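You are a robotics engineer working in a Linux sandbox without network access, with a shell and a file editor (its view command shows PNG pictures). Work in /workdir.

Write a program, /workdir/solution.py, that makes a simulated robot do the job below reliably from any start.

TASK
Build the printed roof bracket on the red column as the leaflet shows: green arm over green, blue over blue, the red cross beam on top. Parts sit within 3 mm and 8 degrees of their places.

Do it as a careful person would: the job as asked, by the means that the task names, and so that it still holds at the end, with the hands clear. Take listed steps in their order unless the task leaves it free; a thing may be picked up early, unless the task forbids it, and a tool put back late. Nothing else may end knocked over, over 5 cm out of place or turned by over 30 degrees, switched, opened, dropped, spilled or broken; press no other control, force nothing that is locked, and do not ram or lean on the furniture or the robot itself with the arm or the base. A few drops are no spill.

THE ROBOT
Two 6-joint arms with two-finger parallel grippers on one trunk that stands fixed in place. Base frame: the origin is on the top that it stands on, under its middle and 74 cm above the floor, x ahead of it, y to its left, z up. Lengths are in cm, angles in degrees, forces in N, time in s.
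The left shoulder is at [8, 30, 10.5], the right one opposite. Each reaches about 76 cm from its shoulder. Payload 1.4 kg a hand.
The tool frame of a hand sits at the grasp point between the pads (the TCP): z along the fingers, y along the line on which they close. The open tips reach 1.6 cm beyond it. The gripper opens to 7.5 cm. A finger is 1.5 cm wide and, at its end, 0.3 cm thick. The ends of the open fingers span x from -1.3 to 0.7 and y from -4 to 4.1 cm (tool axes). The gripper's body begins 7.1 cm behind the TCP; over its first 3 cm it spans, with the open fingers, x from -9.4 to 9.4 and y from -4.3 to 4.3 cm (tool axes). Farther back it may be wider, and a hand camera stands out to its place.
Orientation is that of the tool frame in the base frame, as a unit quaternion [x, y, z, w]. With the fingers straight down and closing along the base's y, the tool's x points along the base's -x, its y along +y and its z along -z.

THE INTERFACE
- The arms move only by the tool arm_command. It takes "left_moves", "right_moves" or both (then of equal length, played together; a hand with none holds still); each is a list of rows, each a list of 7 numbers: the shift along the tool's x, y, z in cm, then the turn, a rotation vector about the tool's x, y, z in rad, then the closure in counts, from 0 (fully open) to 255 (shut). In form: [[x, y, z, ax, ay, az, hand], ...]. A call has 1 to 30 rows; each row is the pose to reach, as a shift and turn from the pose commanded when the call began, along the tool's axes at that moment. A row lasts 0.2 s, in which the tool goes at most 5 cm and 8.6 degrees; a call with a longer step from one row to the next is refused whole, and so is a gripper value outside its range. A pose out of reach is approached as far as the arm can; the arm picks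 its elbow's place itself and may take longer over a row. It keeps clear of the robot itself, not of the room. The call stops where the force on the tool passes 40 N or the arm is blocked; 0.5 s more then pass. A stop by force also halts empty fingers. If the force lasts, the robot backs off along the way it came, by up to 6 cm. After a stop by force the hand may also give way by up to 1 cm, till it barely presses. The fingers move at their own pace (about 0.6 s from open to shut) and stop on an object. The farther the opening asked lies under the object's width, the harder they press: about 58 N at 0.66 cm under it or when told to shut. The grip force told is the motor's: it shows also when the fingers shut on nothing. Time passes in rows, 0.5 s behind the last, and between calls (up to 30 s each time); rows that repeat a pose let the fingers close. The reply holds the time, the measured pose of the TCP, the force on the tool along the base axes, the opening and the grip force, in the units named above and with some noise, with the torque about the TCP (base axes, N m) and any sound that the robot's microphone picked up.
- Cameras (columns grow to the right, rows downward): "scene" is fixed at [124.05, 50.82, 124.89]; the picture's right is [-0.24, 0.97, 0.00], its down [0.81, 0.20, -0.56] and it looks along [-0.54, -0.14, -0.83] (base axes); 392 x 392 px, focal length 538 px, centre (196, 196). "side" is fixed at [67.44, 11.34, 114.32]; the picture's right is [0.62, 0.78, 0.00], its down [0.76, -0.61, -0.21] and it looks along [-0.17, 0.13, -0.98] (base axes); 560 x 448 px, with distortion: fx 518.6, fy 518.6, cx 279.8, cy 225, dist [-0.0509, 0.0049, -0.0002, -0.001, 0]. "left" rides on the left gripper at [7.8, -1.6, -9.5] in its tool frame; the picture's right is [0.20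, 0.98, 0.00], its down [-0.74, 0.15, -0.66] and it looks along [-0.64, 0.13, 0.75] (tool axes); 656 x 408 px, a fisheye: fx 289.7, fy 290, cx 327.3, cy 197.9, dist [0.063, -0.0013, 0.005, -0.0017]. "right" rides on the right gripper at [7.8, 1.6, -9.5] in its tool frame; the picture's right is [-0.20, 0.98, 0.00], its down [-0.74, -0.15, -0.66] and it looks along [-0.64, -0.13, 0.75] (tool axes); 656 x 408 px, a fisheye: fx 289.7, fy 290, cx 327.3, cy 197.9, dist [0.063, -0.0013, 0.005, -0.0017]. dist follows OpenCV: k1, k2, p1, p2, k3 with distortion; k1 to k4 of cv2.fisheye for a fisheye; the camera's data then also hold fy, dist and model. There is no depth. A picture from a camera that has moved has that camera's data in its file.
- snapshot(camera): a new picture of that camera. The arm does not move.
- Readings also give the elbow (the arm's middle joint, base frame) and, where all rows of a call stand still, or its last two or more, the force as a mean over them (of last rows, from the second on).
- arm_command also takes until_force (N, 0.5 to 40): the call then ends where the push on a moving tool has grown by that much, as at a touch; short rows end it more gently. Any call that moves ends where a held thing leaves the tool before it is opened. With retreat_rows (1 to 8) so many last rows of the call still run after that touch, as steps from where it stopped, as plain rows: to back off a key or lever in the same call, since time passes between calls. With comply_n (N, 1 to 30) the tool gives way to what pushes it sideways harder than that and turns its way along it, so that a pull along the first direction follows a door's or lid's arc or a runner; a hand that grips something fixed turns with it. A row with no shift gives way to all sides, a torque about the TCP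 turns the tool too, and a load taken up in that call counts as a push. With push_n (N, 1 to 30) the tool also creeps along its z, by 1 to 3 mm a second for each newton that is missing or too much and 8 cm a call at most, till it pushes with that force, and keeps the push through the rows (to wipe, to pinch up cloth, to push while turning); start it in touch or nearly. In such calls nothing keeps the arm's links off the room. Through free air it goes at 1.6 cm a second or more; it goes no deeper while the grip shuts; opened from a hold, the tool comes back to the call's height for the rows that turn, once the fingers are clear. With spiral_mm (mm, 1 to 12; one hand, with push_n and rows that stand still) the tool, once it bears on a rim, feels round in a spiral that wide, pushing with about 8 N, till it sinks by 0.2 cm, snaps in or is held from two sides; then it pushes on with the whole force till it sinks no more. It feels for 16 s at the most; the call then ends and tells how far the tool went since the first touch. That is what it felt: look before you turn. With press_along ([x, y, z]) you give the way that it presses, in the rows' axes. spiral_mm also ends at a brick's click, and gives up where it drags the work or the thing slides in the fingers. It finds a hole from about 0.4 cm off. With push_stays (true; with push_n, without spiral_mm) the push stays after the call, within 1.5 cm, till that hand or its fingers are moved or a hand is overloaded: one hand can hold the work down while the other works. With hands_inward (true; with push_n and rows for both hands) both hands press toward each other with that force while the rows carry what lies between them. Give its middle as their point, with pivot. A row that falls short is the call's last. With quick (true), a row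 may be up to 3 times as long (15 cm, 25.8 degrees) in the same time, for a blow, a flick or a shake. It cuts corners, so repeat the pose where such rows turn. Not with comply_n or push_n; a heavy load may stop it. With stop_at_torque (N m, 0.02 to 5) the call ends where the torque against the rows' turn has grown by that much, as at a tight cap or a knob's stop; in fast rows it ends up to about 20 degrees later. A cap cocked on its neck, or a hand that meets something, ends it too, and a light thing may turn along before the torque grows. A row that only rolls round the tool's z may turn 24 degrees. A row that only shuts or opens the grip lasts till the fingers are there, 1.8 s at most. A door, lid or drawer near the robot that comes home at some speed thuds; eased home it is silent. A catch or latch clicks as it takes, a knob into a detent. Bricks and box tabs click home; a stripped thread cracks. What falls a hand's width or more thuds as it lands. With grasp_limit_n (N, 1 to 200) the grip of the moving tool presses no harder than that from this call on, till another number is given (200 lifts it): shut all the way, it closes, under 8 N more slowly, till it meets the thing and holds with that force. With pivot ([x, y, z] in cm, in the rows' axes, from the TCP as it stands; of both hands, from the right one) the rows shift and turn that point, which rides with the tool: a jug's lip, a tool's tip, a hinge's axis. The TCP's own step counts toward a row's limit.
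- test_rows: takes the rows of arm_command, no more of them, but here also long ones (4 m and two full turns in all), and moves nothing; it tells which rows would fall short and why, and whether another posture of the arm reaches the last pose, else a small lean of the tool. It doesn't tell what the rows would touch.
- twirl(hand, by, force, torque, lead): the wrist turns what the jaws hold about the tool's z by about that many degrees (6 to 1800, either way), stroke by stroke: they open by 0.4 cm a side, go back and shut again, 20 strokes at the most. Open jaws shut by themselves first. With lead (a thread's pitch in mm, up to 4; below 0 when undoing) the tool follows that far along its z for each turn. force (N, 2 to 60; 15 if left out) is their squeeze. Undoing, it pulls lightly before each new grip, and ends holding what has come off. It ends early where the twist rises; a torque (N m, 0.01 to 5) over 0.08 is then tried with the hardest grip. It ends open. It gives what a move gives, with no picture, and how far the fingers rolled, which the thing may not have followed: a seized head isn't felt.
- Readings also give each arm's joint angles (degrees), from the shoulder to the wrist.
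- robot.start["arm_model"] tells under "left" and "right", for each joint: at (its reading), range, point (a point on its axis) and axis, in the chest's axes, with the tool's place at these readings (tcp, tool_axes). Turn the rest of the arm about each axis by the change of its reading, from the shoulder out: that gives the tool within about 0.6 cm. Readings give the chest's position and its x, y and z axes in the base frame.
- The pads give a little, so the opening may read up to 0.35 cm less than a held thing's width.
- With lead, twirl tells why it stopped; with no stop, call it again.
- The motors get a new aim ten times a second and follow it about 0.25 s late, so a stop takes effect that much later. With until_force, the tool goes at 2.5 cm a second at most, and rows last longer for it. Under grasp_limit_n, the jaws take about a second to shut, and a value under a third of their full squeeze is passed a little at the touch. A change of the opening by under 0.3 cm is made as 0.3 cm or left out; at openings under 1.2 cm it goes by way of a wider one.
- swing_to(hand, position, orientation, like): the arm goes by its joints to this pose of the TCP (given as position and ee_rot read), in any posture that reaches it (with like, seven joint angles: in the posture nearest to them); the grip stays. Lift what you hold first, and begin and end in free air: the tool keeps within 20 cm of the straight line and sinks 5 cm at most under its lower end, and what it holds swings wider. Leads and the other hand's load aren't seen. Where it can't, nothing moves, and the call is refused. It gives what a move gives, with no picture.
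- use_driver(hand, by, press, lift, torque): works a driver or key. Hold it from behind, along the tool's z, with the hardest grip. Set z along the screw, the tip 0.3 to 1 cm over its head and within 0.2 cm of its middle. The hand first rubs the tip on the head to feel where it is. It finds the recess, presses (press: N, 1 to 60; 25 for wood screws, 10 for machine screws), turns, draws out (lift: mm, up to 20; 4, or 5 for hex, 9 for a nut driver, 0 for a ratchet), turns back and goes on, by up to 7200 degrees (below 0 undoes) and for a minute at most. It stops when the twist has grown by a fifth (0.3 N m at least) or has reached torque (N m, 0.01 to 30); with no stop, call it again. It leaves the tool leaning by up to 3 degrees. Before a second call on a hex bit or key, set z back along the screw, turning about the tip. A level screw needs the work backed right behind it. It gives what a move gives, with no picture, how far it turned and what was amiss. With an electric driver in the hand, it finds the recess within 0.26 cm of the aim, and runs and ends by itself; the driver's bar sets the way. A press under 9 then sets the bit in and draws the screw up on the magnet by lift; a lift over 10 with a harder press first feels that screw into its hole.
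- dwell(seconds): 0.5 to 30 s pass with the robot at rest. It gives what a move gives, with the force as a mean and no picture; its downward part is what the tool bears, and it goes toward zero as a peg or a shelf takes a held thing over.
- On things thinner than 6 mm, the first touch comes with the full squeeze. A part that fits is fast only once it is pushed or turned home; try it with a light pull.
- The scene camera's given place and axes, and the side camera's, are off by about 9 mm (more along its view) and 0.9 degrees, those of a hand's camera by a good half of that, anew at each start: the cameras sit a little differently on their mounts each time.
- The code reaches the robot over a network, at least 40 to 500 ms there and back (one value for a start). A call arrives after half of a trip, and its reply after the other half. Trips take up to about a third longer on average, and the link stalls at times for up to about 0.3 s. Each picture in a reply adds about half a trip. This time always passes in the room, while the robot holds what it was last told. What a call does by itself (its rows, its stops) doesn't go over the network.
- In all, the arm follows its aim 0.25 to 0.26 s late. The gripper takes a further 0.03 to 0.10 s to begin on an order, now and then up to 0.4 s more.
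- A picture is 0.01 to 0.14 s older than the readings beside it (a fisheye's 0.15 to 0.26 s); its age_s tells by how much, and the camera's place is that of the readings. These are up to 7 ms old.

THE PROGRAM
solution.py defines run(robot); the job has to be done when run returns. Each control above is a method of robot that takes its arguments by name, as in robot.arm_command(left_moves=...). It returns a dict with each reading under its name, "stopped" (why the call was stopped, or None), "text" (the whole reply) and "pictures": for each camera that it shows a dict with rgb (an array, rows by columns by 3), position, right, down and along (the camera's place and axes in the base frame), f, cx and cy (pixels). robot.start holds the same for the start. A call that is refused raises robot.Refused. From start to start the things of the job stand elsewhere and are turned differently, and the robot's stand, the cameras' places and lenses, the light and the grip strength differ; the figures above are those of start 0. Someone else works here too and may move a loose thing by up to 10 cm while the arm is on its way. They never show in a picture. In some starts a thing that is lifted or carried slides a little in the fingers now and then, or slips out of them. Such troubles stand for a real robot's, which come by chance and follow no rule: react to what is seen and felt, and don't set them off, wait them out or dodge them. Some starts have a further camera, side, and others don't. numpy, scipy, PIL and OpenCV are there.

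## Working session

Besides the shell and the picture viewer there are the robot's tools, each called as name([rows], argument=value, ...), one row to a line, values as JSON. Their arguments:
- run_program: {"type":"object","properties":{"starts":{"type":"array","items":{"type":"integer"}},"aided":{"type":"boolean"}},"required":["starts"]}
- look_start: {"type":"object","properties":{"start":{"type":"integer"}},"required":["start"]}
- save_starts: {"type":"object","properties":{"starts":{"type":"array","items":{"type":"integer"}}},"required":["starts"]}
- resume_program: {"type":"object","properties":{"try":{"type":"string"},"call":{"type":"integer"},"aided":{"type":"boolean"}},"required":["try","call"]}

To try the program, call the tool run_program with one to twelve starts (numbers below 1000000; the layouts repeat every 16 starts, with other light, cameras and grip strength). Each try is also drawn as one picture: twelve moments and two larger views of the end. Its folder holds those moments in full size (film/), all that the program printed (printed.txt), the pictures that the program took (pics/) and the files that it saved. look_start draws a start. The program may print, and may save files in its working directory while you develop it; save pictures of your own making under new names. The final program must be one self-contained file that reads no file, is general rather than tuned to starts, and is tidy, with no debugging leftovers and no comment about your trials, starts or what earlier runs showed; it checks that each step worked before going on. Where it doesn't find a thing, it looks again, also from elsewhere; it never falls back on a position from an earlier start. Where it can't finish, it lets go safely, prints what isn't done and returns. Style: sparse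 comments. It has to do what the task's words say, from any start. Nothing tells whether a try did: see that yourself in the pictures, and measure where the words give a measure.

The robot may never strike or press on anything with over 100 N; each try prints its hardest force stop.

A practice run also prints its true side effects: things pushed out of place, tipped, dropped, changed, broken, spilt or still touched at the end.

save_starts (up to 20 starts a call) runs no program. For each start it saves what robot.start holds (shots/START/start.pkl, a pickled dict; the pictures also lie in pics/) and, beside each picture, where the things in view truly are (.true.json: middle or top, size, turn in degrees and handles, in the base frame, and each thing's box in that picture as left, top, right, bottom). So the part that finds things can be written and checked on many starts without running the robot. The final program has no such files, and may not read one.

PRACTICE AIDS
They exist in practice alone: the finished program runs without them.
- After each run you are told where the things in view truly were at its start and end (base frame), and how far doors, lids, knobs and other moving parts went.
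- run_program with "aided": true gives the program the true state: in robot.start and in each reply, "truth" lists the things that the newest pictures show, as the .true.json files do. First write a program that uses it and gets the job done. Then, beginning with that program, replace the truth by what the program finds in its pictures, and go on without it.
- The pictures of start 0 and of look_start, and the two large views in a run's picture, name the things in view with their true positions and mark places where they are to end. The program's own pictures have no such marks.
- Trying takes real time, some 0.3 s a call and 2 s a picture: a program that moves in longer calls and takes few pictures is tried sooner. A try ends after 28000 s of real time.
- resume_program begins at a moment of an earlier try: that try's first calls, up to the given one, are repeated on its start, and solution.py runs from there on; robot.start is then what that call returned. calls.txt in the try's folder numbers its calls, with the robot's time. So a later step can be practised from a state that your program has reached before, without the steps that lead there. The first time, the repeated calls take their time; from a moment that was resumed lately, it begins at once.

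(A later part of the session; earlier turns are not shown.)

```bash
cd /workdir && cat s/d_room.py s/z_dev.py
```

```text
# ---------------------------------------------------------------- keeping clear

def balls(radius, xs, ys, zs):
    return np.pad(box(xs, ys, zs), ((0, 0), (0, 1)), constant_values=radius)


def finger_balls():
    rows = [balls(1.5, np.linspace(-8.2, -.3, 7), [1.3], [-5.6])]
    for z in (1.45, 1.1, .7, .25, -.3, -1, -1.8, -2.7, -3.6):
        front, back, inner, outer = (np.interp(-z, -FINGER_SECTIONS[:, 0], FINGER_SECTIONS[:, k]) for k in (1, 2, 3, 4))
        r = (outer - inner) / 2
        rows.append(balls(r, np.linspace(front - r, back + r, 4 if z > .5 else 6), [inner + r], [z]))
    return np.vstack(rows)


# The arm as balls (x, y, z, radius) in the frames of its links, and one finger.
LINK_BALLS = [np.vstack([balls(3.3, [0], [0], np.arange(8, 24, 1.5)), balls(4, [0], [0], [UPPER])]),
              balls(3.5, np.linspace(5, FORE, 10), [0], [FORE_RISE]),
              balls(3.6, [0, 3, 6], [0], [-WRIST, -3.5]),
              np.vstack([balls(1.8, np.linspace(-8, -.5, 5), np.linspace(-2.9, 2.9, 4), [-8.6]),
                         balls(3.3, [-4.4], [0], [-11.5, -14, -16.6]), balls(1.5, [1.5, 3.5], [0], [-10.3])])]
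CAMERA_BALLS = np.array([[8.4, 1.7, -10.3, 1.9], [5.8, 1.2, -10.3, 1.5]])
FINGER_BALLS = finger_balls()
FAR = 3.
TOWER = np.array([0, -5, 68, 86, 0, 0]) * DEG
Solid = namedtuple('Solid', 'shape T padding', defaults=[0.])
Load = namedtuple('Load', 'kind T')


def solids_of(kind, T, padding=0.):
    return [Solid(shape, T, padding) for shape in SHAPES[kind]]


class Room:
    """Tells how far the arm and its load stay from everything else, and finds ways through."""

    def __init__(self, scene, idle_hand, idle_q):
        self.scene, self.random = scene, np.random.default_rng(0)
        self.hand_balls = np.vstack([LINK_BALLS[3], CAMERA_BALLS * (1, np.sign(scene.mount[1, 3]), 1, 1)])
        idle = np.vstack([apply(T, b[:, :3]) for T, b in zip(links(idle_hand, idle_q), LINK_BALLS)]
                         + [FOOT[idle_hand], links(idle_hand, idle_q)[3][:3, 3]])
        foot = shift(*FOOT[scene.hand][:2])
        pieces = [(idle[:, None] + box((-6, 6), (-5, 5), (-4, 4))).reshape(-1, 3),
                  discs((4.6, 0), (4.6, 9), sides=8), discs((2.5, 9), (2.5, 90), sides=8),
                  apply(foot, box((-4.5, 4.5), (-10.5, 10.5), (0, 1.5))), apply(foot, discs((4.5, 0), (4.5, 7), sides=8))]
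        self.robot = [Solid(Shape(OTHER, [piece], step=9), np.eye(4)) for piece in pieces]
        self.wandering_base = Shape(OTHER, [discs((19, 0), (19, 2.2), (12, 8.3), sides=12)], step=9)

    def solids(self, without=()):
        scene = self.scene
        solids = self.robot + [s for p in scene.parts if p is not scene.held and p not in without
                               for s in solids_of(p.kind, p.T)]
        if scene.leaflet is not None:
            solids.append(Solid(LEAFLET, scene.leaflet))
        if 'base' in scene.missing() and 'base' in scene.last_seen:
            solids.append(Solid(self.wandering_base, shift(*scene.last_seen['base'])))
        return solids

    def gaps(self, q, opening, solids, load=None):
        """For each posture the free distance, up to FAR, to each solid, to the arm itself and to the table."""
        frames = self.scene.links(q)
        half = np.broadcast_to(opening, len(q)) / 2
        groups = list(zip(frames, LINK_BALLS[:3] + [self.hand_balls]))
        groups += [(frames[3] @ shift(y=side * half), FINGER_BALLS * (1, side, 1, 1)) for side in (-1, 1)]
        if load:
            shape = SHAPES[load.kind][0]
            groups.append((frames[3] @ load.T, np.pad(shape.points[::8], ((0, 0), (0, 1)), constant_values=.1)))
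        free = np.full((len(q), len(solids) + 2), FAR)
        limits = np.array([(c.min(0), c.max(0)) for s in solids for c in [apply(s.T, s.shape.corners)]]).reshape(-1, 2, 3)
        for k, (frame, spheres) in enumerate(groups):
            P, r = apply(frame, spheres[:, :3]), spheres[:, 3]
            reach = r.max() + FAR
            near = ((P.min(1)[:, None] - reach < limits[:, 1]) & (P.max(1)[:, None] + reach > limits[:, 0])).all(2)
            for i in np.flatnonzero(near.any(0)):
                rows = np.flatnonzero(near[:, i])
                n, m = np.nonzero(norm(P[rows] - np.clip(P[rows], *limits[i]), axis=2) < r + FAR)
                shape, T, padding = solids[i]
                np.minimum.at(free[:, i], rows[n], shape.distance(apply(inv(T), P[rows[n], m])) - r[m] - padding)
            if k > 1:
                local = apply(inv(frames[0]), P)
                beside = norm(local - np.clip(local, 0, (0, 0, UPPER)), axis=2) - r - 4.5
                free[:, -2] = np.minimum(free[:, -2], beside.min(1))
            free[:, -1] = np.minimum(free[:, -1], (P[..., 2] - r).min(1))
        return free

    def apart(self, a, b):
        """A rough measure of how far the hand travels between postures."""
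        weights = np.array([25, 20, 15, 12, 12, 9])
        return distance(links(self.scene.hand, a)[3], links(self.scene.hand, b)[3]) + .5 * norm((a - b) * weights, axis=-1)

    def stations(self, start, goal, count):
        random, ends = self.random, self.scene.tool(np.array([start, goal]))
        above = shift(z=np.array([1.5, 3, 5, 8, 12]))[:, None] @ ends
        moves = random.normal(size=(count, 6)) * random.uniform(.2, 1, (count, 1)) * (6, 6, 6, .3, .3, .3)
        around_ends = [shift(*m[:2], abs(m[2])) @ ends[i % 2] @ exp(m * (0, 0, 0, 1, 1, 1)) for i, m in enumerate(moves)]
        q, slack = self.scene.joints_for(np.concatenate([above.reshape(-1, 4, 4), around_ends]))
        between = start + (goal - start) * np.clip(random.uniform(-.15, 1.15, (count, 1)), 0, 1)
        between += (TOWER - between) * (0, 1, 1, 1, 1, 0) * random.uniform(0, 1, (count, 1)) ** 1.5
        between += random.normal(size=(count, 6)) * random.uniform(0, 1, (count, 1)) * np.array([8, 8, 10, 14, 12, 12]) * DEG
        between[:, 2] = np.maximum(between[:, 2], STRAIGHT + 10 * DEG)
        return np.vstack([q[slack > DEG], np.clip(between, LOWEST + DEG, HIGHEST - DEG)])

    def route(self, start, goal, opening, load=None):
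        """Straight legs in joint space, each as postures with their free distances."""
        solids, ends = self.solids(), np.array([start, goal])
        tight = self.gaps(ends, opening, solids, load)

        def check(q):
            free = self.gaps(q, opening, solids, load)
            away = self.apart(q[:, None], ends)[..., None]
            needed = np.minimum(margin, (tight - .15 + margin / 15 * away).min(1))
            return (free >= needed).all(1), free.min(1)

        for count, margin in ((30, 1.8), (70, 1.8), (100, 1.2), (150, .8)):
            nodes = self.stations(start, goal, count)
            nodes = np.vstack([ends, nodes[check(nodes)[0]]])
            cost, legs = self.apart(nodes[:, None], nodes) + 2, {}
            for _ in range(4 * count):
                before = dijkstra(cost, indices=0, return_predecessors=True)[1]
                if before[1] < 0:
                    break
                way = [1]
                while way[0]:
                    way.insert(0, before[way[0]])
                for i, j in zip(way, way[1:]):
                    if (i, j) not in legs:
                        q = np.linspace(nodes[i], nodes[j], 3 + int(cost[i, j] / 1.5))
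                        clear, free = check(q)
                        if not clear.all():
                            cost[i, j] = cost[j, i] = np.inf
                            break
                        legs[i, j] = q, free
                else:
                    return [legs[leg] for leg in zip(way, way[1:])]
        raise Setback('no free way')


# ---------------------------------------------------------------- grasps

PAD_MIDDLE = np.array([-.4, 0, .7])
PAD = np.array([[x, 0, z] for z in np.arange(1.5, -1, -.2) for x in np.arange(.4, max(-1.9, z - 2.2), -.2)])
WIDTH = {kind: 1.74 if kind == 'cross beam' else 2 * shapes[0].high[1] for kind, shapes in SHAPES.items()}
SPARE, LIFT = .8, 3.5


def grasp_table(kind):
    """Tool poses in the part's frame, and how well each holds it."""
    shape = SHAPES[kind][0]
    half = int(shape.high[0])
    along = {'block': [0], 'cap': [-1.6, 0, 1.6]}.get(kind, np.arange(1 - half, half, 1 if half < 7 else 1.5))
    heights = {'block': (1.15, 1.4, 1.65), 'cap': (1.7, 2.1)}.get(kind, (1.25, 1.55, 1.85))
    pitches = turn(Y, np.arange(0, 360, 7.5) * DEG) @ DOWN @ shift(*-PAD_MIDDLE)
    poses = np.concatenate([side @ shift(x, 0, z) @ pitches for side in QUARTER[:2 if kind == 'block' else 1]
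                            for x in along for z in heights])
    pads = apply(poses, PAD + (0, WIDTH[kind] / 2 - .05, 0))
    touch = shape.distance(pads.reshape(-1, 3)).reshape(len(poses), -1) < 0
    area = touch.sum(1) * .04
    middle = (apply(poses, PAD) * touch[..., None]).sum(1) / touch.sum(1, keepdims=True).clip(1)
    merits = np.minimum(area, 2.6) / 1.3 - .15 * norm(middle[:, :2], axis=1)
    return poses[area > .6], merits[area > .6]


GRASPS = {kind: grasp_table(kind) for kind in SHAPES if kind != 'base'}


def twins(kind):
    return np.array(QUARTER[::4 // FOLDS[kind]])


def spare_for(skew):
    return SPARE + 1.8 * abs(skew)


def skewed(kind, grasps, angle):
    """Grasps of an upright part with one finger higher than the other. The closing fingers tip the part to suit."""
    frames = shift(z=1.5) @ turn(Z, np.arctan2(-grasps[:, 0, 1], grasps[:, 1, 1]))
    rise = (WIDTH[kind] + spare_for(angle)) / 2 * abs(np.sin(angle))
    return shift(z=rise) @ frames @ turn(X, angle) @ inv(frames) @ grasps


def rate(room, kind, T, grasps, solids, ease=0., spare=SPARE):
    """How well each grasp suits the part at this pose (-inf: not at all), and the turn of the part that suits best."""
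    tools = T @ twins(kind)[:, None] @ grasps
    score = np.full(tools.shape[:2], -np.inf)
    index = np.argwhere(tools[..., 2, 2] < -.4)
    lifted = shift(z=np.linspace(0, LIFT, 4))[:, None] @ tools[tuple(index.T)]
    q, slack = room.scene.joints_for(lifted)
    slack = slack.min(0) / DEG
    alive, free = np.flatnonzero(slack > 2 - 10 * ease), np.full(len(index), FAR)
    for postures in q:
        if len(alive):
            gaps = room.gaps(postures[alive], WIDTH[kind] + spare, solids + solids_of(kind, T)) + ease
            free[alive] = np.minimum(free[alive], np.delete(gaps, (-3, -1), 1).min(1))
            alive = alive[(gaps.min(1) > .2) & (gaps[:, -3] > .3) & (gaps[:, -1] > .28)]
    lean = np.arcsin(-lifted[0, alive, 2, 0]) / (45 * DEG)
    score[tuple(index[alive].T)] = (np.minimum(free[alive], 1.2) + np.minimum(slack[alive] / 8, 1)
                                    - .6 * (lean - .1) ** 2 - 2.2)
    return score.max(0), twins(kind)[score.argmax(0)]


SHUT_TIPS = np.array([[x, side * np.interp(z, (-2, 0, 1.6), (1., .53, .2)), z] for side in (-1, 1)
                      for z in np.arange(1.6, -1.5, -.25) for x in np.linspace(.5, max(-3.5, z - 2.1), 5)])
PRESS = 1.4


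def drags(room, part):
    """Tool poses in which the flat of the shut fingers bears on the far side of the part's top, the best first."""
    scene, centre, shape = room.scene, part.centre(), part.shapes[0]
    out = centre - FOOT[scene.hand]
    frame = shift(*centre[:2], apply(part.T, shape.corners)[:, 2].max()) @ turn(Z, np.arctan2(out[1], out[0]))
    ahead, aside, swing, pitch, roll = np.array(list(itertools.product(
        np.arange(.8, 3.9, .5), np.arange(-1.2, 1.3, .6), (-24, -12, 0, 12, 24), range(38, 75, 4),
        (-110, -100, -90, -80, -70, 70, 80, 90, 100, 110)))).T
    tools = (frame @ shift(ahead, aside) @ turn(Z, swing * DEG) @ turn(Y, -pitch * DEG) @ DOWN @ turn(Z, roll * DEG)
             @ shift(z=-1.6))
    slack = scene.joints_for(tools)[1]
    keep = room.random.permutation(np.flatnonzero(slack > 0))[:4000]
    tools, sky = tools[keep], apply(inv(part.T), centre[None] + (0, 0, 1000))[0]
    sight = apply(inv(part.T) @ tools, SHUT_TIPS) - sky
    drops = shape.cast(sky, unit(sight).reshape(-1, 3)).reshape(sight.shape[:2]) - norm(sight, axis=2)
    first, drop = drops.argmin(1), np.minimum(drops.min(1), 9)
    tools = shift(z=-drop) @ tools
    touch = apply(inv(frame) @ tools, SHUT_TIPS[first, None])[:, 0]
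    slack = scene.joints_for(shift(z=np.array([[-PRESS], [0], [2.5]])) @ tools)[1].min(0) / DEG
    on_flat = 1.6 - SHUT_TIPS[first, 2]
    merits = (np.minimum(touch[:, 0], 1.5) - .5 * np.abs(touch[:, 1]) + 1.2 * np.minimum(on_flat, .8)
              - .01 * np.abs(np.abs(roll[keep]) - 90) - .02 * pitch[keep] + .05 * np.minimum(slack, 10))
    usable = np.flatnonzero((drop < 9) & (touch[:, 0] > .5) & (slack > 0))
    order = usable[np.argsort(-merits[usable])]
    return tools[order], merits[order]


# ---------------------------------------------------------------- DEV
import pickle, time, traceback
np.set_printoptions(precision=2, suppress=True, linewidth=190)
_LOG, _TXT, _T = [], open('dev.txt', 'w'), [0.]
def dev(*a):
    print('%4d %6.1f' % (len(_LOG), _T[0]), *a, file=_TXT, flush=True)
class _Rec:
    def __init__(s, robot):
        s.r, s.start, s.Refused = robot, robot.start, robot.Refused
    def __getattr__(s, name):
        def call(**kw):
            try:
                r = getattr(s.r, name)(**kw)
            except s.r.Refused as e:
                _LOG.append((name, kw, e.args)); dev('REFUSED', name, e); raise
            _T[0] = r.get('time_s', _T[0])
            k = dict(r)
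            if k.get('pictures'):
                k['pictures'] = {c: {**p, 'rgb': cv2.imencode('.png', p['rgb'])[1]} for c, p in k['pictures'].items()}
            _LOG.append((name, kw, k))
            if r.get('stopped') or r.get('sound') or r.get('sounds'): dev('STOPPED', r.get('stopped'), r.get('sound'), r.get('sounds'))
            return r
        return call
def _wrap(cls, name, before=None, after=None):
    f = getattr(cls, name)
    def g(self, *a, **k):
        if before: before(self, *a, **k)
        r = f(self, *a, **k)
        if after: after(self, r, *a, **k)
        return r
    setattr(cls, name, g)
def _mm(e): return '[%s]' % ' '.join('%.1f' % x for x in e / np.array([.1, .1, .1, DEG, DEG, DEG]))
def _short(k): return 'P' if k == 'base' else ''.join(w[0] for w in k.split()[:2]).upper()
_STATES = []
def _looked(s, r, **k):
    sc = s.scene
    _STATES.append((len(_LOG), s.arm.q, s.arm.gap, sc.errors.copy(), [(p.kind, p.T, p.place, p is sc.held) for p in sc.parts]))
    odd = ['%s%s:%.2f/%d' % (_short(p.kind), '' if p.place is None else p.place, *v) for p, v in s.seen.items() if v[1] >= 15 and v[0] < .7]
    h = sc.held
    dev('  look n=%d' % len(sc.parts), 'held %.2f/%d %s' % (*s.seen[h], _mm(log(h.T @ inv(getattr(s, '_held0', h.T))))) if h else '', *odd)
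def _fault(s, p):
    n = s.nominal(p.place)
    return _mm(log(inv(n) @ nearest_twin(p.kind, p.T, n)))
def _filled(s, r, i):
    if i in s.built():
        p = s.built()[i]
        dev('PLACED', i, p.kind, _fault(s, p), 'goal', _mm(log(inv(s.nominal(i)) @ s.goal(i))), s.seen.get(p))
def _picked(s, r, part, *a):
    s._held0 = part.T; dev('  gap', s.arm.gap)
_wrap(Handler, 'look', after=_looked)
_wrap(Handler, 'pick', lambda s, p, g, *a: dev('PICK', *a, p.kind, p.T[:3, 3], 'grasp', g[:3, 3], 'lean %.0f' % (np.arcsin(-(p.T @ g)[2, 0]) / DEG), s.scene.joints_for(p.T @ g)[0] // DEG), _picked)
_wrap(Handler, 'put', lambda s, goal, *a, **k: dev('PUT', goal()[:3, 3]))
_wrap(Handler, 'glide', after=lambda s, r, T, *a, **k: dev('    glide', _mm(np.r_[(s.tool() - T)[:3, 3], log(s.tool() @ inv(T))[3:]])))
_wrap(Handler, 'home_in', after=lambda s, r, T, *a: dev('    home %.2f' % (10 * r), _mm(np.r_[(s.tool() - T)[:3, 3], log(s.tool() @ inv(T))[3:]])))
_wrap(Arm, 'travel', after=lambda s, r, legs: dev('    travel', len(legs), 'free %.1f' % min(f.min() for q, f in legs), (s.q - s.wanted) / DEG))
_wrap(Handler, 'tipped', after=lambda s, r: dev('    tipped %.2f' % r))
_wrap(Handler, 'wiggle', after=lambda s, r, f: dev('WIGGLE', s.scene.held.kind, _mm(np.r_[(s.tool() @ s.scene.held.T - f)[:3, 3], 0, 0, 0])))
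_wrap(Handler, 'drag', lambda s, p, c, pull: dev('DRAG', p.kind, p.T[:3, 3], 'r %.1f' % norm(p.T[:2, 3] - FOOT[s.arm.hand][:2]), pull, s.scene.joints_for(c)[0] // DEG), lambda s, r, p, *a: dev('DRAGGED', p.T[:3, 3], p.T[2, :3], s.seen.get(p), p.lead))
_wrap(Builder, 'search', lambda s: dev('SEARCH', s.scene.missing()))
_wrap(Builder, 'audit', after=lambda s, r: dev('AUDIT', *['%d%s' % (p.place, _fault(s, p)) for p in s.faults()]))
_wrap(Builder, 'fill', after=_filled)
_wrap(Builder, '__init__', after=lambda s, r, robot: globals().update(_B=s))
_wrap(Setback, '__init__', lambda s, *a: dev('SETBACK', *a))
_run = run
def run(robot):
    t = time.process_time(), time.time()
    try:
        _run(_Rec(robot))
    except BaseException:
        dev(traceback.format_exc()); print(traceback.format_exc()[-400:])
    finally:
        print('calls', len(_LOG), 'looks', len(_STATES), 'sim %.0f cpu %.0f real %.0f' % (_T[0], time.process_time() - t[0], time.time() - t[1]))
        pickle.dump((robot.start, _LOG, _STATES, _B.scene.leaflet, _B.arm.hand), open('log.pkl', 'wb'))
        if _B.scene.of_kind('base'):
            for i, p in sorted(_B.built().items()): dev('END', i, p.kind, _fault(_B, p))
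```

```bash
cd /workdir && cat s/c_scene.py
```

```text
# ---------------------------------------------------------------- what the robot knows

# Errors of the arm and its camera, estimated together with the poses of the parts.
STAND, OFFSETS, SAG, GRIP, DRIFT, MOUNT, BLUR = (slice(*s) for s in
                                                 ((0, 3), (3, 8), (8, 13), (13, 16), (16, 22), (22, 28), (28, 29)))
DOUBT = np.r_[1., np.array([1.5, 1.5, 2, 2, 3, 3, 3, 1, 1, 1, .7, .5]) * DEG, .25, .15, .25,
              [.1] * 3, [.15 * DEG] * 3, .35, .35, .7, [.35 * DEG] * 3, .2]
ERRORS = len(DOUBT)
Fit = namedtuple('Fit', 'errors poses cov expected matched bare')


def spread(T, shifts, turns):
    """The covariance of a pose whose doubts are given along the outer axes."""
    A = np.kron(np.eye(2), T[:3, :3].T)
    return A @ np.diag(np.r_[shifts, np.multiply(turns, DEG)] ** 2) @ A.T


def lying(T):
    return T, spread(T, (1.5, 1.5, .015), (.12, .12, 12))


def anyhow(T):
    return T, spread(T, (.5, .5, .5), (7, 7, 7))


class Part:
    def __init__(self, kind, T):
        self.kind, self.T, self.shapes = kind, T, SHAPES[kind]
        self.place = None
        self.support = 0
        self.lead = 0
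        self.tumbled = False

    def centre(self):
        return apply(self.T, self.shapes[0].centre[None])[0]

    def rivals(self):
        """Other poses in which the part would look much the same from afar."""
        if self.kind == 'block' and not self.tumbled:
            return [self.T @ QUARTER[1]]
        if not self.tumbled or self.kind in ('base', 'cross beam'):
            return []
        axes = self.T[:3, :2] if self.kind in ('block', 'cap') else self.T[:3, :1]
        level = axes[:, np.abs(axes[2]).argmin()]
        floor = apply(self.T, self.shapes[0].corners)[:, 2].min()
        frame = shift(*self.centre()[:2], floor) @ turn(Z, np.arctan2(level[1], level[0]))
        poses = [frame @ QUARTER[k] @ rest for i, rest in enumerate(rests(self.kind))
                 for k in range(0, 4 // FOLDS[self.kind] if i < 2 else 4, 2 if 'arm' in self.kind else 1)]
        return [T for T in poses if misfit(self.kind, T, self.T)[1] > 30 * DEG]


def symmetries(kind):
    turns = QUARTER[::4 // FOLDS[kind]]
    return turns + [S @ shift(z=2) @ DOWN for S in turns] if kind == 'cross beam' else turns


def nearest_twin(kind, T, near):
    return max((T @ S for S in symmetries(kind)), key=lambda A: (A[:3, :3] * near[:3, :3]).sum())


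def misfit(kind, T, goal):
    error = log(inv(goal) @ nearest_twin(kind, T, goal))
    return norm(error[:3]), norm(error[3:])


class Scene:
    """A Kalman filter over the arm's errors and the parts' poses, fed with outlines in the hand's pictures."""

    def __init__(self, hand, mount):
        self.hand, self.mount = hand, mount
        self.errors, self.cov = np.zeros(ERRORS), np.diag(DOUBT ** 2)
        self.parts, self.held = [], None
        self.leaflet, self.table = None, None
        self.dropped, self.last_seen = set(), {}
        self.last_q = None

    def stand(self, errors):
        foot = shift(*FOOT[self.hand][:2])
        return foot @ exp(np.r_[0, 0, errors[STAND], 0]) @ inv(foot)

    def bend(self, q, errors):
        return np.concatenate([0 * q[..., :1], errors[OFFSETS] + errors[SAG] * gravity_load(self.hand, q)], -1)

    def links(self, q, errors=None):
        errors = self.errors if errors is None else errors
        frames = [self.stand(errors) @ T for T in links(self.hand, q + self.bend(q, errors))]
        return frames[:3] + [frames[3] @ shift(*errors[GRIP]) @ exp(errors[DRIFT])]

    def tool(self, q, errors=None):
        return self.links(q, errors)[3]

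    def camera_mount(self, errors=None):
        return self.mount @ exp((self.errors if errors is None else errors)[MOUNT])

    def camera(self, q):
        return self.tool(q) @ self.camera_mount()

    def joints_for(self, T):
        """The readings at which the tool truly is at T, and how far they stay from the arm's limits."""
        errors = self.errors
        bent, excess = joints_for(self.hand, inv(self.stand(errors)) @ T @ inv(shift(*errors[GRIP]) @ exp(errors[DRIFT])))
        q = bent - self.bend(bent - self.bend(bent, errors), errors)
        slack = np.minimum(q - LOWEST, HIGHEST - q).min(-1)
        return q, np.minimum(np.minimum(slack, q[..., 2] - STRAIGHT - 3 * DEG), np.where(excess < 0, np.inf, -1))

    def sensitivity(self, q, errors):
        back = inv(self.tool(q, errors))
        return np.array([log(back @ self.tool(q, errors + 1e-5 * e)) for e in np.eye(ERRORS)]).T / 1e-5

    def uncertainty(self, q):
        J = self.sensitivity(q, self.errors)[:3]
        return np.sqrt(np.trace(J @ self.cov[:ERRORS, :ERRORS] @ J.T))

    def of_kind(self, kind):
        return [p for p in self.parts if p.kind == kind]

    def loose(self):
        return [p for p in self.parts if p.place is None and p.kind != 'base' and p is not self.held]

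    def slot(self, part):
        first = ERRORS + 6 * self.parts.index(part)
        return slice(first, first + 6)

    def reset(self, part, T, cov):
        if part not in self.parts:
            self.parts.append(part)
            self.cov = np.pad(self.cov, (0, 6))
        s = self.slot(part)
        self.cov[s], self.cov[:, s] = 0, 0
        part.T, self.cov[s, s] = T, cov

    def loosen(self, part, shifts, turns):
        s = self.slot(part)
        self.cov[s, s] += spread(part.T, shifts, turns)

    def tie(self, part, anchor, relative, shifts, turns):
        """Takes in that the part sits on the anchor as it should, within the given play."""
        H = np.zeros((6, len(self.cov)))
        H[:, self.slot(part)], H[:, self.slot(anchor)] = np.eye(6), -adjoint(inv(relative))
        gain = self.cov @ H.T @ inv(H @ self.cov @ H.T + spread(np.eye(4), shifts, turns))
        x = -gain @ log(inv(anchor.T @ relative) @ part.T)
        self.errors, self.cov = self.errors + x[:ERRORS], self.cov - gain @ H @ self.cov
        self.cov = (self.cov + self.cov.T) / 2
        for p in self.parts:
            p.T = p.T @ exp(x[self.slot(p)])

    def fixed(self, part):
        """Whether the part is in the hand or in the bracket, and so can't just have been moved away."""
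        return part is self.held or part.place is not None or (
            part.kind == 'base' and any(p.place is not None for p in self.parts))

    def missing(self):
        return [kind for kind in SHAPES if len(self.of_kind(kind)) < COUNT[kind]]

    def forget(self, part):
        self.last_seen[part.kind] = part.T[:3, 3]
        self.cov = np.delete(np.delete(self.cov, self.slot(part), 0), self.slot(part), 1)
        self.parts.remove(part)
        if part is self.held:
            self.held = None

    def take(self, part, q):
        """The fingers centre the part and square it up."""
        T = inv(self.tool(q)) @ part.T
        axis = T[:3, np.abs(T[1, :3]).argmax()]
        skew = np.cross(axis * np.sign(axis[1]), (0, 1, 0))
        T = exp(np.r_[0, 0, 0, skew]) @ T
        T[1, 3], more = 0, 1 + 10 * norm(skew)
        self.reset(part, T, spread(T, (.1 * more, .03, .1 * more), (.6, 1.5 * more, .6)))
        self.held, part.place = part, None

    def wander(self, q):
        """The arm's remaining error is much the same in like postures, and new in others."""
        keep = 0. if self.last_q is None else np.exp(-norm(q - self.last_q) / (40 * DEG))
        self.errors[DRIFT] *= keep
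        self.cov[DRIFT] *= keep
        self.cov[:, DRIFT] *= keep
        self.cov[DRIFT, DRIFT] += np.diag((1.03 - keep ** 2) * DOUBT[DRIFT] ** 2)
        self.last_q = q

    def bodies(self, q, gap, errors=None, poses=None):
        """All that the camera may see, in its frame."""
        from_tool = inv(self.camera_mount(errors))
        from_table = from_tool @ inv(self.tool(q, errors))
        bodies = [Body(shape, (from_tool if p is self.held else from_table) @ (poses[p] if poses else p.T), p)
                  for p in self.parts for shape in p.shapes]
        bodies += [Body(shape, from_tool @ shift(y=side * gap / 2), 'finger') for side, shape in FINGERS.items()]
        bodies.append(Body(PALM, from_tool, None))
        return bodies if self.leaflet is None else bodies + [Body(LEAFLET, from_table @ self.leaflet, None)]

    def fit(self, view, q, gap, fresh, skip, earlier=None):
        """Fits the picture. Parts in `fresh` start from a pose and covariance of their own."""
        cov, means = self.cov.copy(), {p: p.T for p in self.parts}
        for part, (T, own) in fresh.items():
            s = self.slot(part)
            cov[s], cov[:, s] = 0, 0
            means[part], cov[s, s] = T, own
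        prior, x, doubt = inv(cov), np.zeros(len(cov)), cov
        if earlier:
            x[:ERRORS] = earlier.errors - self.errors
            doubt = cov.copy()
            doubt[:ERRORS], doubt[:, :ERRORS] = 0, 0
            doubt[:ERRORS, :ERRORS] = earlier.cov[:ERRORS, :ERRORS] + cov[:ERRORS, :ERRORS] / 25
            for part in set(earlier.poses).intersection(self.parts).difference(fresh):
                x[self.slot(part)] = log(inv(means[part]) @ earlier.poses[part])
        arm = np.zeros((6, len(x)))
        arm[:, :ERRORS] = adjoint(inv(self.camera_mount())) @ self.sensitivity(q, self.errors + x[:ERRORS])
        needed, widest = {}, np.inf
        for limit in (40, 20, 10, 5, 2.5, 2, 1.5):
            if limit > 2 * widest:
                continue
            errors = self.errors + x[:ERRORS]
            poses = {p: means[p] @ exp(x[self.slot(p)]) for p in self.parts}
            bodies = self.bodies(q, gap, errors, poses)
            which = [i for i, b in enumerate(bodies) if b.part is not None and b.part not in skip]
            edges, colours = view.outline(bodies, which) if which else (None, [])
            if not len(colours):
                return Fit(errors, poses, cov, {}, {}, {})
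            P = edges.rays * edges.depths[:, None]
            pull = edges.normals * (view.f / edges.depths)[:, None]
            J, reach, weight = np.zeros((len(P), len(x))), np.zeros(len(P)), np.zeros(len(P))
            for i in np.unique(edges.body):
                part, mine = bodies[i].part, edges.body == i
                moves = np.zeros_like(arm) if part == 'finger' or part is self.held else -arm
                moves[:, MOUNT] -= np.eye(6)
                if part != 'finger':
                    moves[:, self.slot(part)] = adjoint(bodies[i].T)
                rows = np.c_[pull[mine], np.cross(P[mine], pull[mine])]
                J[mine] = rows @ moves
                if i not in needed:
                    variance = ((rows @ (moves @ doubt @ moves.T)) * rows).sum(1).max()
                    needed[i] = np.clip(3 * np.sqrt(variance), 2.5, 14 if part in fresh and part is not self.held else 40)
                reach[mine] = min(limit, needed[i])
                weight[mine] = min(1, 40 / mine.sum())
            widest = max(needed.values())
            J[:, BLUR] = 1
            if reach.max() > 4:
                offset, found = view.rough_border(edges, colours, reach)
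            else:
                offset, found = view.fine_border(edges, colours, reach.max())
            miss = errors[BLUR] - offset - J @ x
            for _ in range(5):
                trust = found * weight / (1 + ((miss + J @ x) / np.maximum(.5, .3 * reach)) ** 2) / (reach / 3) ** 2
                information = prior + J.T @ (J * trust[:, None])
                x = -np.linalg.solve(information, J.T @ (trust * miss))
        good = found & (np.abs(miss + J @ x) < 1)
        wood = view.across(view.labels, edges, [-3.])[:, 0] == WOOD
        owners = [bodies[i].part for i in edges.body]
        counts = [{p: int(sum(f for o, f in zip(owners, flags) if o is p)) for p in set(owners)}
                  for flags in (np.ones(len(P)), good, wood)]
        return Fit(self.errors + x[:ERRORS], {p: means[p] @ exp(x[self.slot(p)]) for p in self.parts},
                   inv(information), *counts)

    def observe(self, view, q, gap, fresh=None, fingers=False, search=True):
        """Takes in a picture; returns for each part the share and number of its edge samples that fit."""
        self.wander(q)
        fresh, skip = dict(fresh or {}), set() if fingers else {'finger'}
        fit = self.fit(view, q, gap, fresh, skip)
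        fit = self.follow_strays(view, q, gap, fit, fresh, skip)
        for _ in range(2 if search else 0):
            new = self.find_new(view, q, gap, fit, skip)
            if not new:
                break
            fresh.update({p: lying(p.T) for p in new})
            fit = self.fit(view, q, gap, fresh, skip, fit)
            fit = self.weigh_rivals(view, q, gap, fit, fresh, skip)
            wrong = [p for p in new if share(fit, p) < .55 or fit.expected.get(p, 0) < 15]
            fresh.update({p: lying(fit.poses[p]) for p in new})
            outdated = [p for p in self.parts if p not in new and not self.fixed(p) and any(
                n.kind == p.kind and (distance(fit.poses[n], fit.poses[p]) < 2 or (COUNT[p.kind] == 1 and p in skip))
                for n in new if n not in wrong)]
            hints = dict(self.last_seen)
            for part in wrong + outdated:
                self.forget(part)
                fresh.pop(part, None)
            self.last_seen = hints
            fit = self.fit(view, q, gap, fresh, skip, fit)
            if len(wrong) == len(new):
                break
        fit = self.weigh_rivals(view, q, gap, fit, fresh, skip)
        self.errors, self.cov = fit.errors, fit.cov
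        for part in self.parts:
            part.T = fit.poses[part]
            part.support += fit.matched.get(part, 0)
        return {p: (0. if p in skip else share(fit, p), fit.expected.get(p, 99 * (p in skip))) for p in self.parts}

    def follow_strays(self, view, q, gap, fit, fresh, skip):
        """Parts that don't fit may have shifted a little; else they are left out, or are gone."""
        strays = [p for p in self.parts if fit.expected.get(p, 0) >= 15 and share(fit, p) < .45]
        if not strays:
            return fit
        trial = {p: self.slid(p.T) if p is self.held else anyhow(p.T) if p.T[2, 3] > 3.5 else lying(p.T) for p in strays}
        other = self.fit(view, q, gap, {**fresh, **trial}, skip, fit)
        for part in strays:
            if share(other, part) > max(.6, share(fit, part) + .25) and other.expected[part] >= 25:
                fresh[part] = other.poses[part], trial[part][1]
            elif fit.bare[part] > .65 * fit.expected[part] and not self.fixed(part):
                self.forget(part)
                fresh.pop(part, None)
            else:
                skip.add(part)
        return self.fit(view, q, gap, fresh, skip, fit)

    @staticmethod
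    def slid(T):
        return T, spread(T, (.6, .04, .6), (1, 10, 1))

    def find_new(self, view, q, gap, fit, skip):
        camera = self.tool(q, fit.errors) @ self.camera_mount(fit.errors)
        foot = FOOT[self.hand][:2]
        bodies = [b for b in self.bodies(q, gap, fit.errors, fit.poses)
                  if b.part not in skip or b.part == 'finger' or self.fixed(b.part)]

        def in_reach(p):
            return norm(p[:2] - foot) < 86 and p[0] > -12

        top = TopView(view, camera, bodies, camera[:2, 3], min(70, 3 * camera[2, 3] + 10))
        new = [Part(kind, T) for kind, T in top.find(in_reach, self.dropped)
               if sum(map(self.fixed, self.of_kind(kind))) < COUNT[kind]]
        for part in new:
            part.tumbled = part.kind in self.dropped
            self.reset(part, *lying(part.T))
        return new

    def weigh_rivals(self, view, q, gap, fit, fresh, skip):
        """Keeps, of poses that look alike, the one that the most telling picture so far speaks for."""
        rivals = {p: [fit.poses[p] @ inv(p.T) @ T for T in p.rivals()] for p in self.loose()
                  if p.lead < 25 and fit.expected.get(p, 0) >= 15}
        results = {p: [(merit(fit, p), None)] for p in rivals if rivals[p]}
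        for k in range(max(map(len, rivals.values()), default=0)):
            trial = {p: lying(poses[k]) for p, poses in rivals.items() if k < len(poses)}
            other = self.fit(view, q, gap, {**fresh, **trial}, skip, fit)
            for part in trial:
                results[part].append((merit(other, part), other.poses[part]))
        changed = False
        for part, ranked in results.items():
            (best, T), (second, _) = sorted(ranked, key=lambda r: -r[0])[:2]
            if best - second > part.lead and best > 0:
                part.lead = best - second
                if T is not None:
                    fresh[part], changed = lying(T), True
        return self.fit(view, q, gap, fresh, skip, fit) if changed else fit


class Map:
    """The table top and the leaflet, from pictures taken all round."""
    CELL, HALF = .5, 170

    def __init__(self, scene, views):
        self.centre = FOOT[scene.hand][:2] + (15, 0)
        self.views = [(view, inv(scene.camera(q))) for view, q in views]
        wood = self.votes(0, lambda v: np.where(v.labels == WOOD, 1., -.6 * np.isin(v.labels, (GREY, OTHER))))
        top = wood > .1
        for part in scene.parts:
            corners = self.cells(apply(part.T, part.shapes[0].corners))
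            top |= grow(cv2.fillConvexPoly(np.zeros(top.shape, np.uint8), cv2.convexHull(corners), 1), 6)
        inner = ~grow(grow(~grow(top, 2), 2), 4)
        _, index, stats, _ = cv2.connectedComponentsWithStats(inner.astype(np.uint8))
        homes = [index[y, x] for p in scene.parts for x, y in self.cells(p.T[None, :3, 3]) if index[y, x]]
        self.room = cv2.distanceTransform(np.isin(index, homes).astype(np.uint8), cv2.DIST_L2, 5) * self.CELL

    def cells(self, points):
        return np.clip(np.round((points[..., :2] - self.centre) / self.CELL) + self.HALF, 0, 2 * self.HALF).astype(np.int32)

    def lookup(self, layer, points):
        cells = self.cells(points)
        return layer[cells[..., 1], cells[..., 0]]

    def votes(self, z, opinion):
        points, total, count = grid(self.centre, self.HALF, z, self.CELL), 0, 1
        for view, to_camera in self.views:
            P = apply(to_camera, points)
            seen = (view.sample(view.valid, P) > 0) & (view.sample(view.labels, P) != DARK)
            total, count = total + seen * view.sample(opinion(view).astype(np.float32), P), count + seen
        return total / count

    def find_leaflet(self):
        def paper(view):
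            return np.where(view.white, 1., -1.5 * (view.labels == WOOD))

        along = np.r_[-20.5, np.arange(-18, 19, 4), 20.5, -21.5, 21.5, -24, 24]
        weights = np.r_[2, np.ones(10), 2, -2, -2, -1, -1]
        rows = [(apply(LEAFLET_LEAN, box(along, [0], [s])), weights) for s in (.8, 7, 14, 21, 28)]
        rows += [(box(along[:12], [y], [0]), -np.ones(12)) for y in (-.6, -2)]
        layers = [self.votes(points[0, 2], paper) for points, _ in rows]
        best, score = shift(*self.centre), 0
        for span, step, sweep, angle in ((66, 2, 180, 6), (2.5, .5, 6, 1.5), (.6, .2, 1.5, .5)):
            moves, score = np.arange(-span, span + .01, step), -np.inf
            offsets = box(moves, moves, [0])[:, None]
            for T in best @ turn(Z, np.arange(-sweep, sweep + .01, angle) * DEG):
                total = sum(self.lookup(layer, apply(T, points) + offsets) @ w for layer, (points, w) in zip(layers, rows))
                if total.max() > score:
                    score, best = total.max(), shift(*offsets[total.argmax(), 0]) @ T
        return best, score


def share(fit, part):
    return fit.matched.get(part, 0) / max(1, fit.expected.get(part, 0))


def merit(fit, part):
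    return 2 * fit.matched.get(part, 0) - fit.expected.get(part, 0)
```

```bash
cd /workdir && cat s/b_vision.py; cat w/fake.py; cat w/fakeall.sh; cat w/p5.py
```

```text
# ---------------------------------------------------------------- pictures

WOOD_COLOUR = np.array([185, 140, 92], np.float32)
TINTS = np.array([[0, 0, 0], [.68, .17, .15], [.62, .26, .12], [.5, .41, .09], [.2, .56, .24], [.16, .28, .56],
                  [.36, .33, .31], [.36, .33, .31]], np.float32)
TINT_RANGE = np.array([0, .27, .2, .12, .27, .27, .09, 1])
CELL = .25
Body = namedtuple('Body', 'shape T part')
Edges = namedtuple('Edges', 'body rays normals depths')


def hsv(image):
    return cv2.split(cv2.cvtColor(image.astype(np.float32) / 255, cv2.COLOR_RGB2HSV))


def white_balance(picture):
    h, s, v = hsv(picture['rgb'])
    wood = (h > 20) & (h < 45) & (s > .33) & (s < .72) & (v > .3)
    return (WOOD_COLOUR / np.median(picture['rgb'][wood], 0) if wood.mean() > .02 else np.ones(3)).astype(np.float32)


def camera_pose(picture):
    axes = np.array([picture['right'], picture['down'], picture['along']]).T
    return pose(Rotation.from_matrix(axes).as_matrix(), picture['position'])


class View:
    """One picture. Points and rays are given in the camera's frame."""

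    def __init__(self, picture, gain):
        self.lens, self.f = picture, picture['f']
        self.image = picture['rgb'].astype(np.float32) * gain
        h, s, v = hsv(cv2.GaussianBlur(self.image, (0, 0), .7))
        self.labels = np.zeros(h.shape, np.uint8)
        self.labels[s < .3] = GREY
        self.labels[(h > 24) & (h < 36) & (s >= .33)] = WOOD
        self.labels[(v < .4) & (s < .45)] = DARK
        for colour, low, high, vivid in ((RED, -14, 11, .5), (ORANGE, 11, 23, .64), (YELLOW, 34.5, 55, .62),
                                         (YELLOW, 39, 55, .45), (GREEN, 65, 150, .3), (BLUE, 214, 260, .28)):
            self.labels[((h - low) % 360 < high - low) & (s > vivid) & (v > .08)] = colour
        self.white = (s < .22) & (v > .55)
        black = cv2.morphologyEx((picture['rgb'].max(2) < 9).astype(np.uint8), cv2.MORPH_OPEN, np.ones((5, 5)))
        self.valid = cv2.erode(1 - black, np.ones((7, 7)), borderValue=0)

    def project(self, P):
        lens, k = self.lens, self.lens.get('dist')
        if lens.get('model') == 'fisheye':
            r = np.hypot(P[..., 0], P[..., 1]) + 1e-9
            angle = np.minimum(np.arctan2(r, P[..., 2]), 1.5)
            scale = angle * np.polyval([k[3], k[2], k[1], k[0], 1], angle ** 2) / r
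        else:
            scale = 1 / np.maximum(P[..., 2], 1e-3)
            if k is not None:
                scale = scale * (1 + k[0] * np.minimum((P[..., 0] ** 2 + P[..., 1] ** 2) * scale ** 2, 2))
        return np.stack([self.f * scale * P[..., 0] + lens['cx'],
                         lens.get('fy', self.f) * scale * P[..., 1] + lens['cy']], -1).astype(np.float32)

    def sample(self, layer, P, smooth=False):
        uv = self.project(P if P.ndim == 3 else P[:, None])
        values = cv2.remap(layer, uv, None, cv2.INTER_LINEAR if smooth else cv2.INTER_NEAREST)
        return values if P.ndim == 3 else values[:, 0]

    def across(self, layer, edges, pixels, smooth=False):
        steps = np.atleast_2d(pixels)[..., None] / self.f
        return self.sample(layer, edges.rays[:, None] + steps * edges.normals[:, None], smooth)

    def contour(self, body):
        shape, T = body.shape, body.T
        sight = shape.points - inv(T)[:3, 3]
        rim = np.flatnonzero((sight * shape.faces1).sum(1) * (sight * shape.faces2).sum(1) < 0)
        P = apply(T, shape.points[rim])
        rays, depths = unit(P), norm(P, axis=1)
        normals = np.cross(shape.tangents[rim] @ T[:3, :3].T, rays)
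        length = norm(normals, axis=1) * shape.step * self.f / depths
        outward = (shape.faces1[rim] + shape.faces2[rim]) @ T[:3, :3].T
        normals = unit(normals) * np.sign((normals * outward).sum(1))[:, None]
        keep = np.diff(np.floor(np.cumsum(np.minimum(1, length / 3))), prepend=0) > 0
        keep &= self.sample(self.valid, P) > 0
        return rays[keep], normals[keep], depths[keep]

    def outline(self, bodies, which):
        """Where the given bodies should show a clear border against something of another colour."""
        found = [(np.full(len(c[0]), i),) + c for i in which for c in [self.contour(bodies[i])]]
        edges = Edges(*map(np.concatenate, zip(*found)))
        rays = edges.rays[:, None] + np.array([-3, -.5, .5, 3])[:, None] / self.f * edges.normals[:, None]
        depth, hit = (a.reshape(-1, 4) for a in trace(bodies, unit(rays).reshape(-1, 3)))
        colours = np.array([b.shape.colour for b in bodies] + [WOOD])
        seen, own = colours[hit], colours[edges.body]
        clear = ((hit[:, 1] == edges.body) & (seen[:, 0] == own) & (seen[:, 2] != own) & (seen[:, 3] == seen[:, 2])
                 & (depth[:, 2] > edges.depths - .05) & (depth[:, 3] > edges.depths - .3))
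        return Edges(*(a[clear] for a in edges)), own[clear]

    def rough_border(self, edges, colours, reach):
        """Pixels from each edge sample to the nearest end of its colour."""
        steps = np.arange(-reach.max() - 4, reach.max() + 4.1)
        inside = self.across(self.labels, edges, steps) == colours[:, None]
        total = np.cumsum(np.c_[np.zeros(len(inside)), inside], 1)
        at = np.arange(4, len(steps) - 4)
        drop = (2 * total[:, at] - total[:, at - 3] - total[:, at + 3]) / 3
        offset = steps[at] - .5
        best = (drop - .25 * np.abs(offset) / reach[:, None] - 9 * (np.abs(offset) > reach[:, None])).argmax(1)
        return offset[best], drop[np.arange(len(best)), best] > .6

    def fine_border(self, edges, colours, reach):
        """The same to a fraction of a pixel, in linear light and without regard to shading."""
        steps = np.arange(-reach - 3, reach + 3.1, .5)
        rgb = self.across(self.image, edges, steps, True)
        finger, each = colours == DARK, np.arange(len(colours))
        strange = norm((rgb + 2) / (rgb.sum(2, keepdims=True) + 6) - TINTS[colours][:, None], axis=2)
        strange[finger] = .1 * np.log(rgb[finger].max(2) + 5)
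        at = np.arange(6, len(steps) - 6)
        rise = (strange[:, at + 2] + strange[:, at + 3] - strange[:, at - 2] - strange[:, at - 3]) / 2
        best = (rise * (1 - .3 * (steps[at] / (reach + .5)) ** 2)).argmax(1)
        found = (rise[each, best] > .035) & (strange[each, at[best] - 5] < TINT_RANGE[colours])
        offset = first = steps[at[best]]
        for _ in range(3):
            light = 255 * (self.across(self.image, edges, offset[:, None] + np.arange(-2.5, 2.6, .5), True) / 255) ** 2.2
            inner = light[:, :2].mean(1)
            change = light[:, -2:].mean(1) - inner
            shade = unit(inner + 1e-3) * ~finger[:, None]
            axis = unit(change - .9 * shade * (change * shade).sum(1, keepdims=True))
            contrast = (change * axis).sum(1) + 1e-6
            share = ((light[:, 2:-2] - inner[:, None]) * axis[:, None]).sum(2) / contrast[:, None]
            offset = offset + np.clip((.5 - share).sum(1) / 2, -1, 1)
        return offset, found & (contrast > 4) & (np.abs(offset - first) < 1.5)


def trace(bodies, rays):
    depth, hit = np.full(len(rays), np.inf), np.full(len(rays), -1)
    for i, body in enumerate(bodies):
        d = body.shape.cast(inv(body.T)[:3, 3], rays @ body.T[:3, :3])
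        nearer = d < depth
        depth[nearer], hit[nearer] = d[nearer], i
    return depth, hit


def grid(centre, half, z, cell=CELL):
    steps = np.arange(-half, half + 1) * cell
    return np.stack(np.broadcast_arrays(centre[0] + steps, centre[1] + steps[:, None], z), -1)


def grow(mask, cells):
    return cv2.dilate(mask.astype(np.uint8), cv2.getStructuringElement(cv2.MORPH_ELLIPSE, (2 * cells + 1,) * 2)) > 0


class TopView:
    """A picture laid out on a level plane, in which parts are found by their outlines."""

    def __init__(self, view, camera, bodies, centre, reach, floor=0.):
        self.eye, self.floor = camera[:3, 3], floor
        self.points = grid(centre, int(reach / CELL), floor + 1)
        self.local = apply(inv(camera), self.points)
        self.labels = view.sample(view.labels, self.local)
        steep = self.eye[2] - floor - 1 > .27 * norm(self.local, axis=2)
        self.valid = (view.sample(view.valid, self.local) > 0) & steep
        self.dull = grow(~grow(~np.isin(self.labels, (GREY, DARK)), 4), 5)
        self.bodies, self.camera = list(bodies), camera

    def covered(self, where):
        """What of the given cells lies behind things that are known already."""
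        mask = np.zeros(self.valid.shape, bool)
        mask[where] = trace(self.bodies, unit(self.local[where]))[1] >= 0
        return mask

    def shadow(self, shape, T, centre, half):
        mask = np.zeros((2 * half + 1,) * 2, np.uint8)
        for piece in shape.pieces:
            sight = apply(T, piece) - self.eye
            flat = self.eye[:2] + sight[:, :2] * (self.floor + 1 - self.eye[2]) / np.minimum(sight[:, 2:], -1)
            corners = np.round(((flat - centre[:2]) / CELL + half) * 16).astype(np.int32)
            cv2.fillConvexPoly(mask, cv2.convexHull(corners), 1, shift=4)
        return mask

    def match(self, kind, tumbled, blob):
        """The pose of a part of this kind that best covers the blob, its score, and whether it shows whole."""
        shapes, cells = SHAPES[kind], np.argwhere(blob)
        row, col = cells.mean(0).round().astype(int)
        centre = self.points[row, col]
        slant = norm(centre[:2] - self.eye[:2]) / (self.eye[2] - centre[2])
        half = int((shapes[0].radius * 1.15 + (9 if kind == 'base' else 2.5) * slant + 1) / CELL)
        play = int(min(np.ptp(cells, axis=0).max() / 2 + 6, 40))
        size = half + play
        near = np.zeros_like(blob)
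        near[max(0, row - size):row + size + 1, max(0, col - size):col + size + 1] = True

        def cut(layer):
            return np.pad(layer, size)[row:row + 2 * size + 1, col:col + 2 * size + 1]

        labels, known = cut(self.labels), cut(self.covered(near & self.valid))
        unknown = known | ~cut(self.valid) | (cut(self.dull) & (kind != 'base') & (self.floor == 0))
        worth = [np.where(unknown, .05 - .3 * known, np.where(labels == s.colour, 1, -.8)).astype(np.float32)
                 * (.2 if s.colour == GREY else 1) for s in shapes]
        best = -np.inf, None, None
        for i, rest in enumerate(rests(kind)[:None if tumbled else 1]):
            step = 10 if shapes[0].radius < 5 else 4
            for yaw in np.arange(0, 360 / (FOLDS[kind] if i < 2 else 1), step) * DEG:
                T = shift(centre[0], centre[1], self.floor) @ turn(Z, yaw) @ rest
                masks = [self.shadow(s, T, centre, half) for s in shapes]
                masks[0] = masks[0] > sum(masks[1:])
                score = sum(cv2.matchTemplate(w, m.astype(np.float32), cv2.TM_CCORR) for w, m in zip(worth, masks))
                r, c = np.unravel_index(score.argmax(), score.shape)
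                if score[r, c] > best[0]:
                    best = score[r, c], shift((c - play) * CELL, (r - play) * CELL) @ T
        score, T = best
        masks = [self.shadow(s, T, centre, size) > 0 for s in shapes]
        whole, masks[0] = np.any(masks, 0), masks[0] > sum(masks[1:])
        ring = grow(whole, 4) & ~grow(whole, 2) & ~known & cut(self.valid)
        filled = min((labels[m & ~unknown] == s.colour).sum() / (m & ~unknown).sum().clip(1) for s, m in zip(shapes, masks))
        on_table = np.isin(labels[ring], (WOOD, RED, ORANGE, YELLOW, GREEN, BLUE)).sum() >= .5 * ring.sum()
        return score, T, filled > .6 and unknown[whole].mean() < .15 and (on_table or self.floor > 0)

    def find(self, region, tumbled=()):
        """Parts that the known things don't account for."""
        found = []
        for colour in (RED, ORANGE, GREEN, BLUE, YELLOW):
            kinds = [k for k, shapes in SHAPES.items() if shapes[-1].colour == colour]
            left = (self.labels == colour) & self.valid
            left &= ~grow(self.covered(left), 3)
            for _ in range(12):
                count, index, stats, _ = cv2.connectedComponentsWithStats(left.astype(np.uint8))
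                if count < 2 or stats[1:, 4].max() * CELL ** 2 < (4 if colour == YELLOW else 11):
                    break
                blob = index == 1 + stats[1:, 4].argmax()
                if region(self.points[blob].mean(0)):
                    (_, T, whole), kind = max(((self.match(k, k in tumbled, blob), k) for k in kinds),
                                              key=lambda m: m[0][0])
                    if whole:
                        found.append((kind, T))
                        self.bodies += [Body(s, inv(self.camera) @ T, None) for s in SHAPES[kind]]
                        blob = grow(self.covered(blob), 3) if self.covered(blob).any() else blob
                left &= ~blob
        return found


# kinematic stand-in (no pictures): checks planning and job logic on the true layouts
from p1 import *
class Fake:
    class Refused(Exception): pass
    def __init__(s,st): s.start=st;s.n=0;s.rows=0
def make(s):
    sc,room,base=true_scene(s);st=pickle.load(open(f'/workdir/shots/{s}/start.pkl','rb'))
    b=Builder.__new__(Builder);b.scene,b.room,b.handled,b.seen=sc,room,Counter(),{};b.gain=None;b.setbacks=Counter();b.lane=None;b.regrip=b.doubtful=False;b.tipped=lambda:0
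    class A(Arm):
        def play(a,aims,**k):
            a.robot.n+=1;a.robot.rows+=len(aims)
            T=links(a.hand,np.vstack([a.aim,aims]))[3];d=log(inv(T[:-1])@T[1:])
            assert norm(d[:,:3],axis=1).max()<4.9 and norm(d[:,3:],axis=1).max()<8.5*DEG,d
            a.aim=a.q=np.array(aims[-1]);a.gap=7.5*(1-a.closure/255) if a.closure<255 else a.width
        def get_in_step(a): a.in_step=True
    b.arm=A(Fake(st),sc.hand);b.arm.width=0;b.arm.q=b.arm.aim=b.arm.wanted=tower(0,0)
    m=Map.__new__(Map);m.centre=FOOT[sc.hand][:2]+(15,0);P=grid(m.centre,m.HALF,0,m.CELL)
    sg=1 if sc.hand=='left' else -1;n=np.array([1,-sg,0])/2**.5
    edge=max(apply(p.T,p.shapes[0].corners).dot(n).max() for p in sc.parts)+3
    m.room=np.clip(edge-2-P@n,0,None);sc.table=m
    b.survey=lambda:None
    def look(**k): b.seen={p:(1,99) for p in sc.parts}
    b.look=look;pick=b.pick
    def pk(p,g,*a): b.arm.width=WIDTH[p.kind]-.1;b.trace.append(sol_short(p.kind)+('~' if a and a[0]>.81 else '*' if a else ''));pick(p,g,*a)
    drag=b.drag
    def dg(p,c,pull): b.arm.width=0;b.trace.append('d%s%.0f-%.0f'%(sol_short(p.kind),norm(p.T[:2,3]-FOOT[sc.hand][:2]),norm(pull)));drag(p,c,pull)
    b.drag=dg
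    b.pick=pk;b.trace=[]
    return b
def sol_short(k): return ''.join(w[0] for w in k.split()[:2]).upper()
if __name__=='__main__':
  for s in map(int,sys.argv[1:]):
    t=time.time();b=make(s)
    try: b.build()
    except (Stuck,Setback) as e: print('STUCK',e)
    print(s,' '.join(b.trace),'calls',b.arm.robot.n,'rows',b.arm.robot.rows,'t%.0f'%(time.time()-t),flush=True)
export OMP_NUM_THREADS=1 OPENBLAS_NUM_THREADS=1
(python fake.py 0 1 2 3 4 5 6 7 > f0.txt 2>&1 & sleep 3; python fake.py 8 9 10 11 12 13 14 15 > f1.txt 2>&1; wait); cat f0.txt f1.txt | uniq -c | cut -c5-200
from fake import *
s=int(sys.argv[1]);b=make(s)
for name in ('restage','draw_nearer','make_way'):
    def w(f,name):
        def g(p,*a):
            r=f(p,*a);d=p.T[:2,3]-FOOT[b.arm.hand][:2]
            if len(b.built())<2: print(name,sol_short(p.kind),'r%.0f az%.0f'%(norm(d),np.arctan2(d[1],d[0])/DEG),bool(a),r,end=' | ')
            return r
        return g
    setattr(b,name,w(getattr(b,name),name))
try: b.build()
except Stuck as e: print(e)
```

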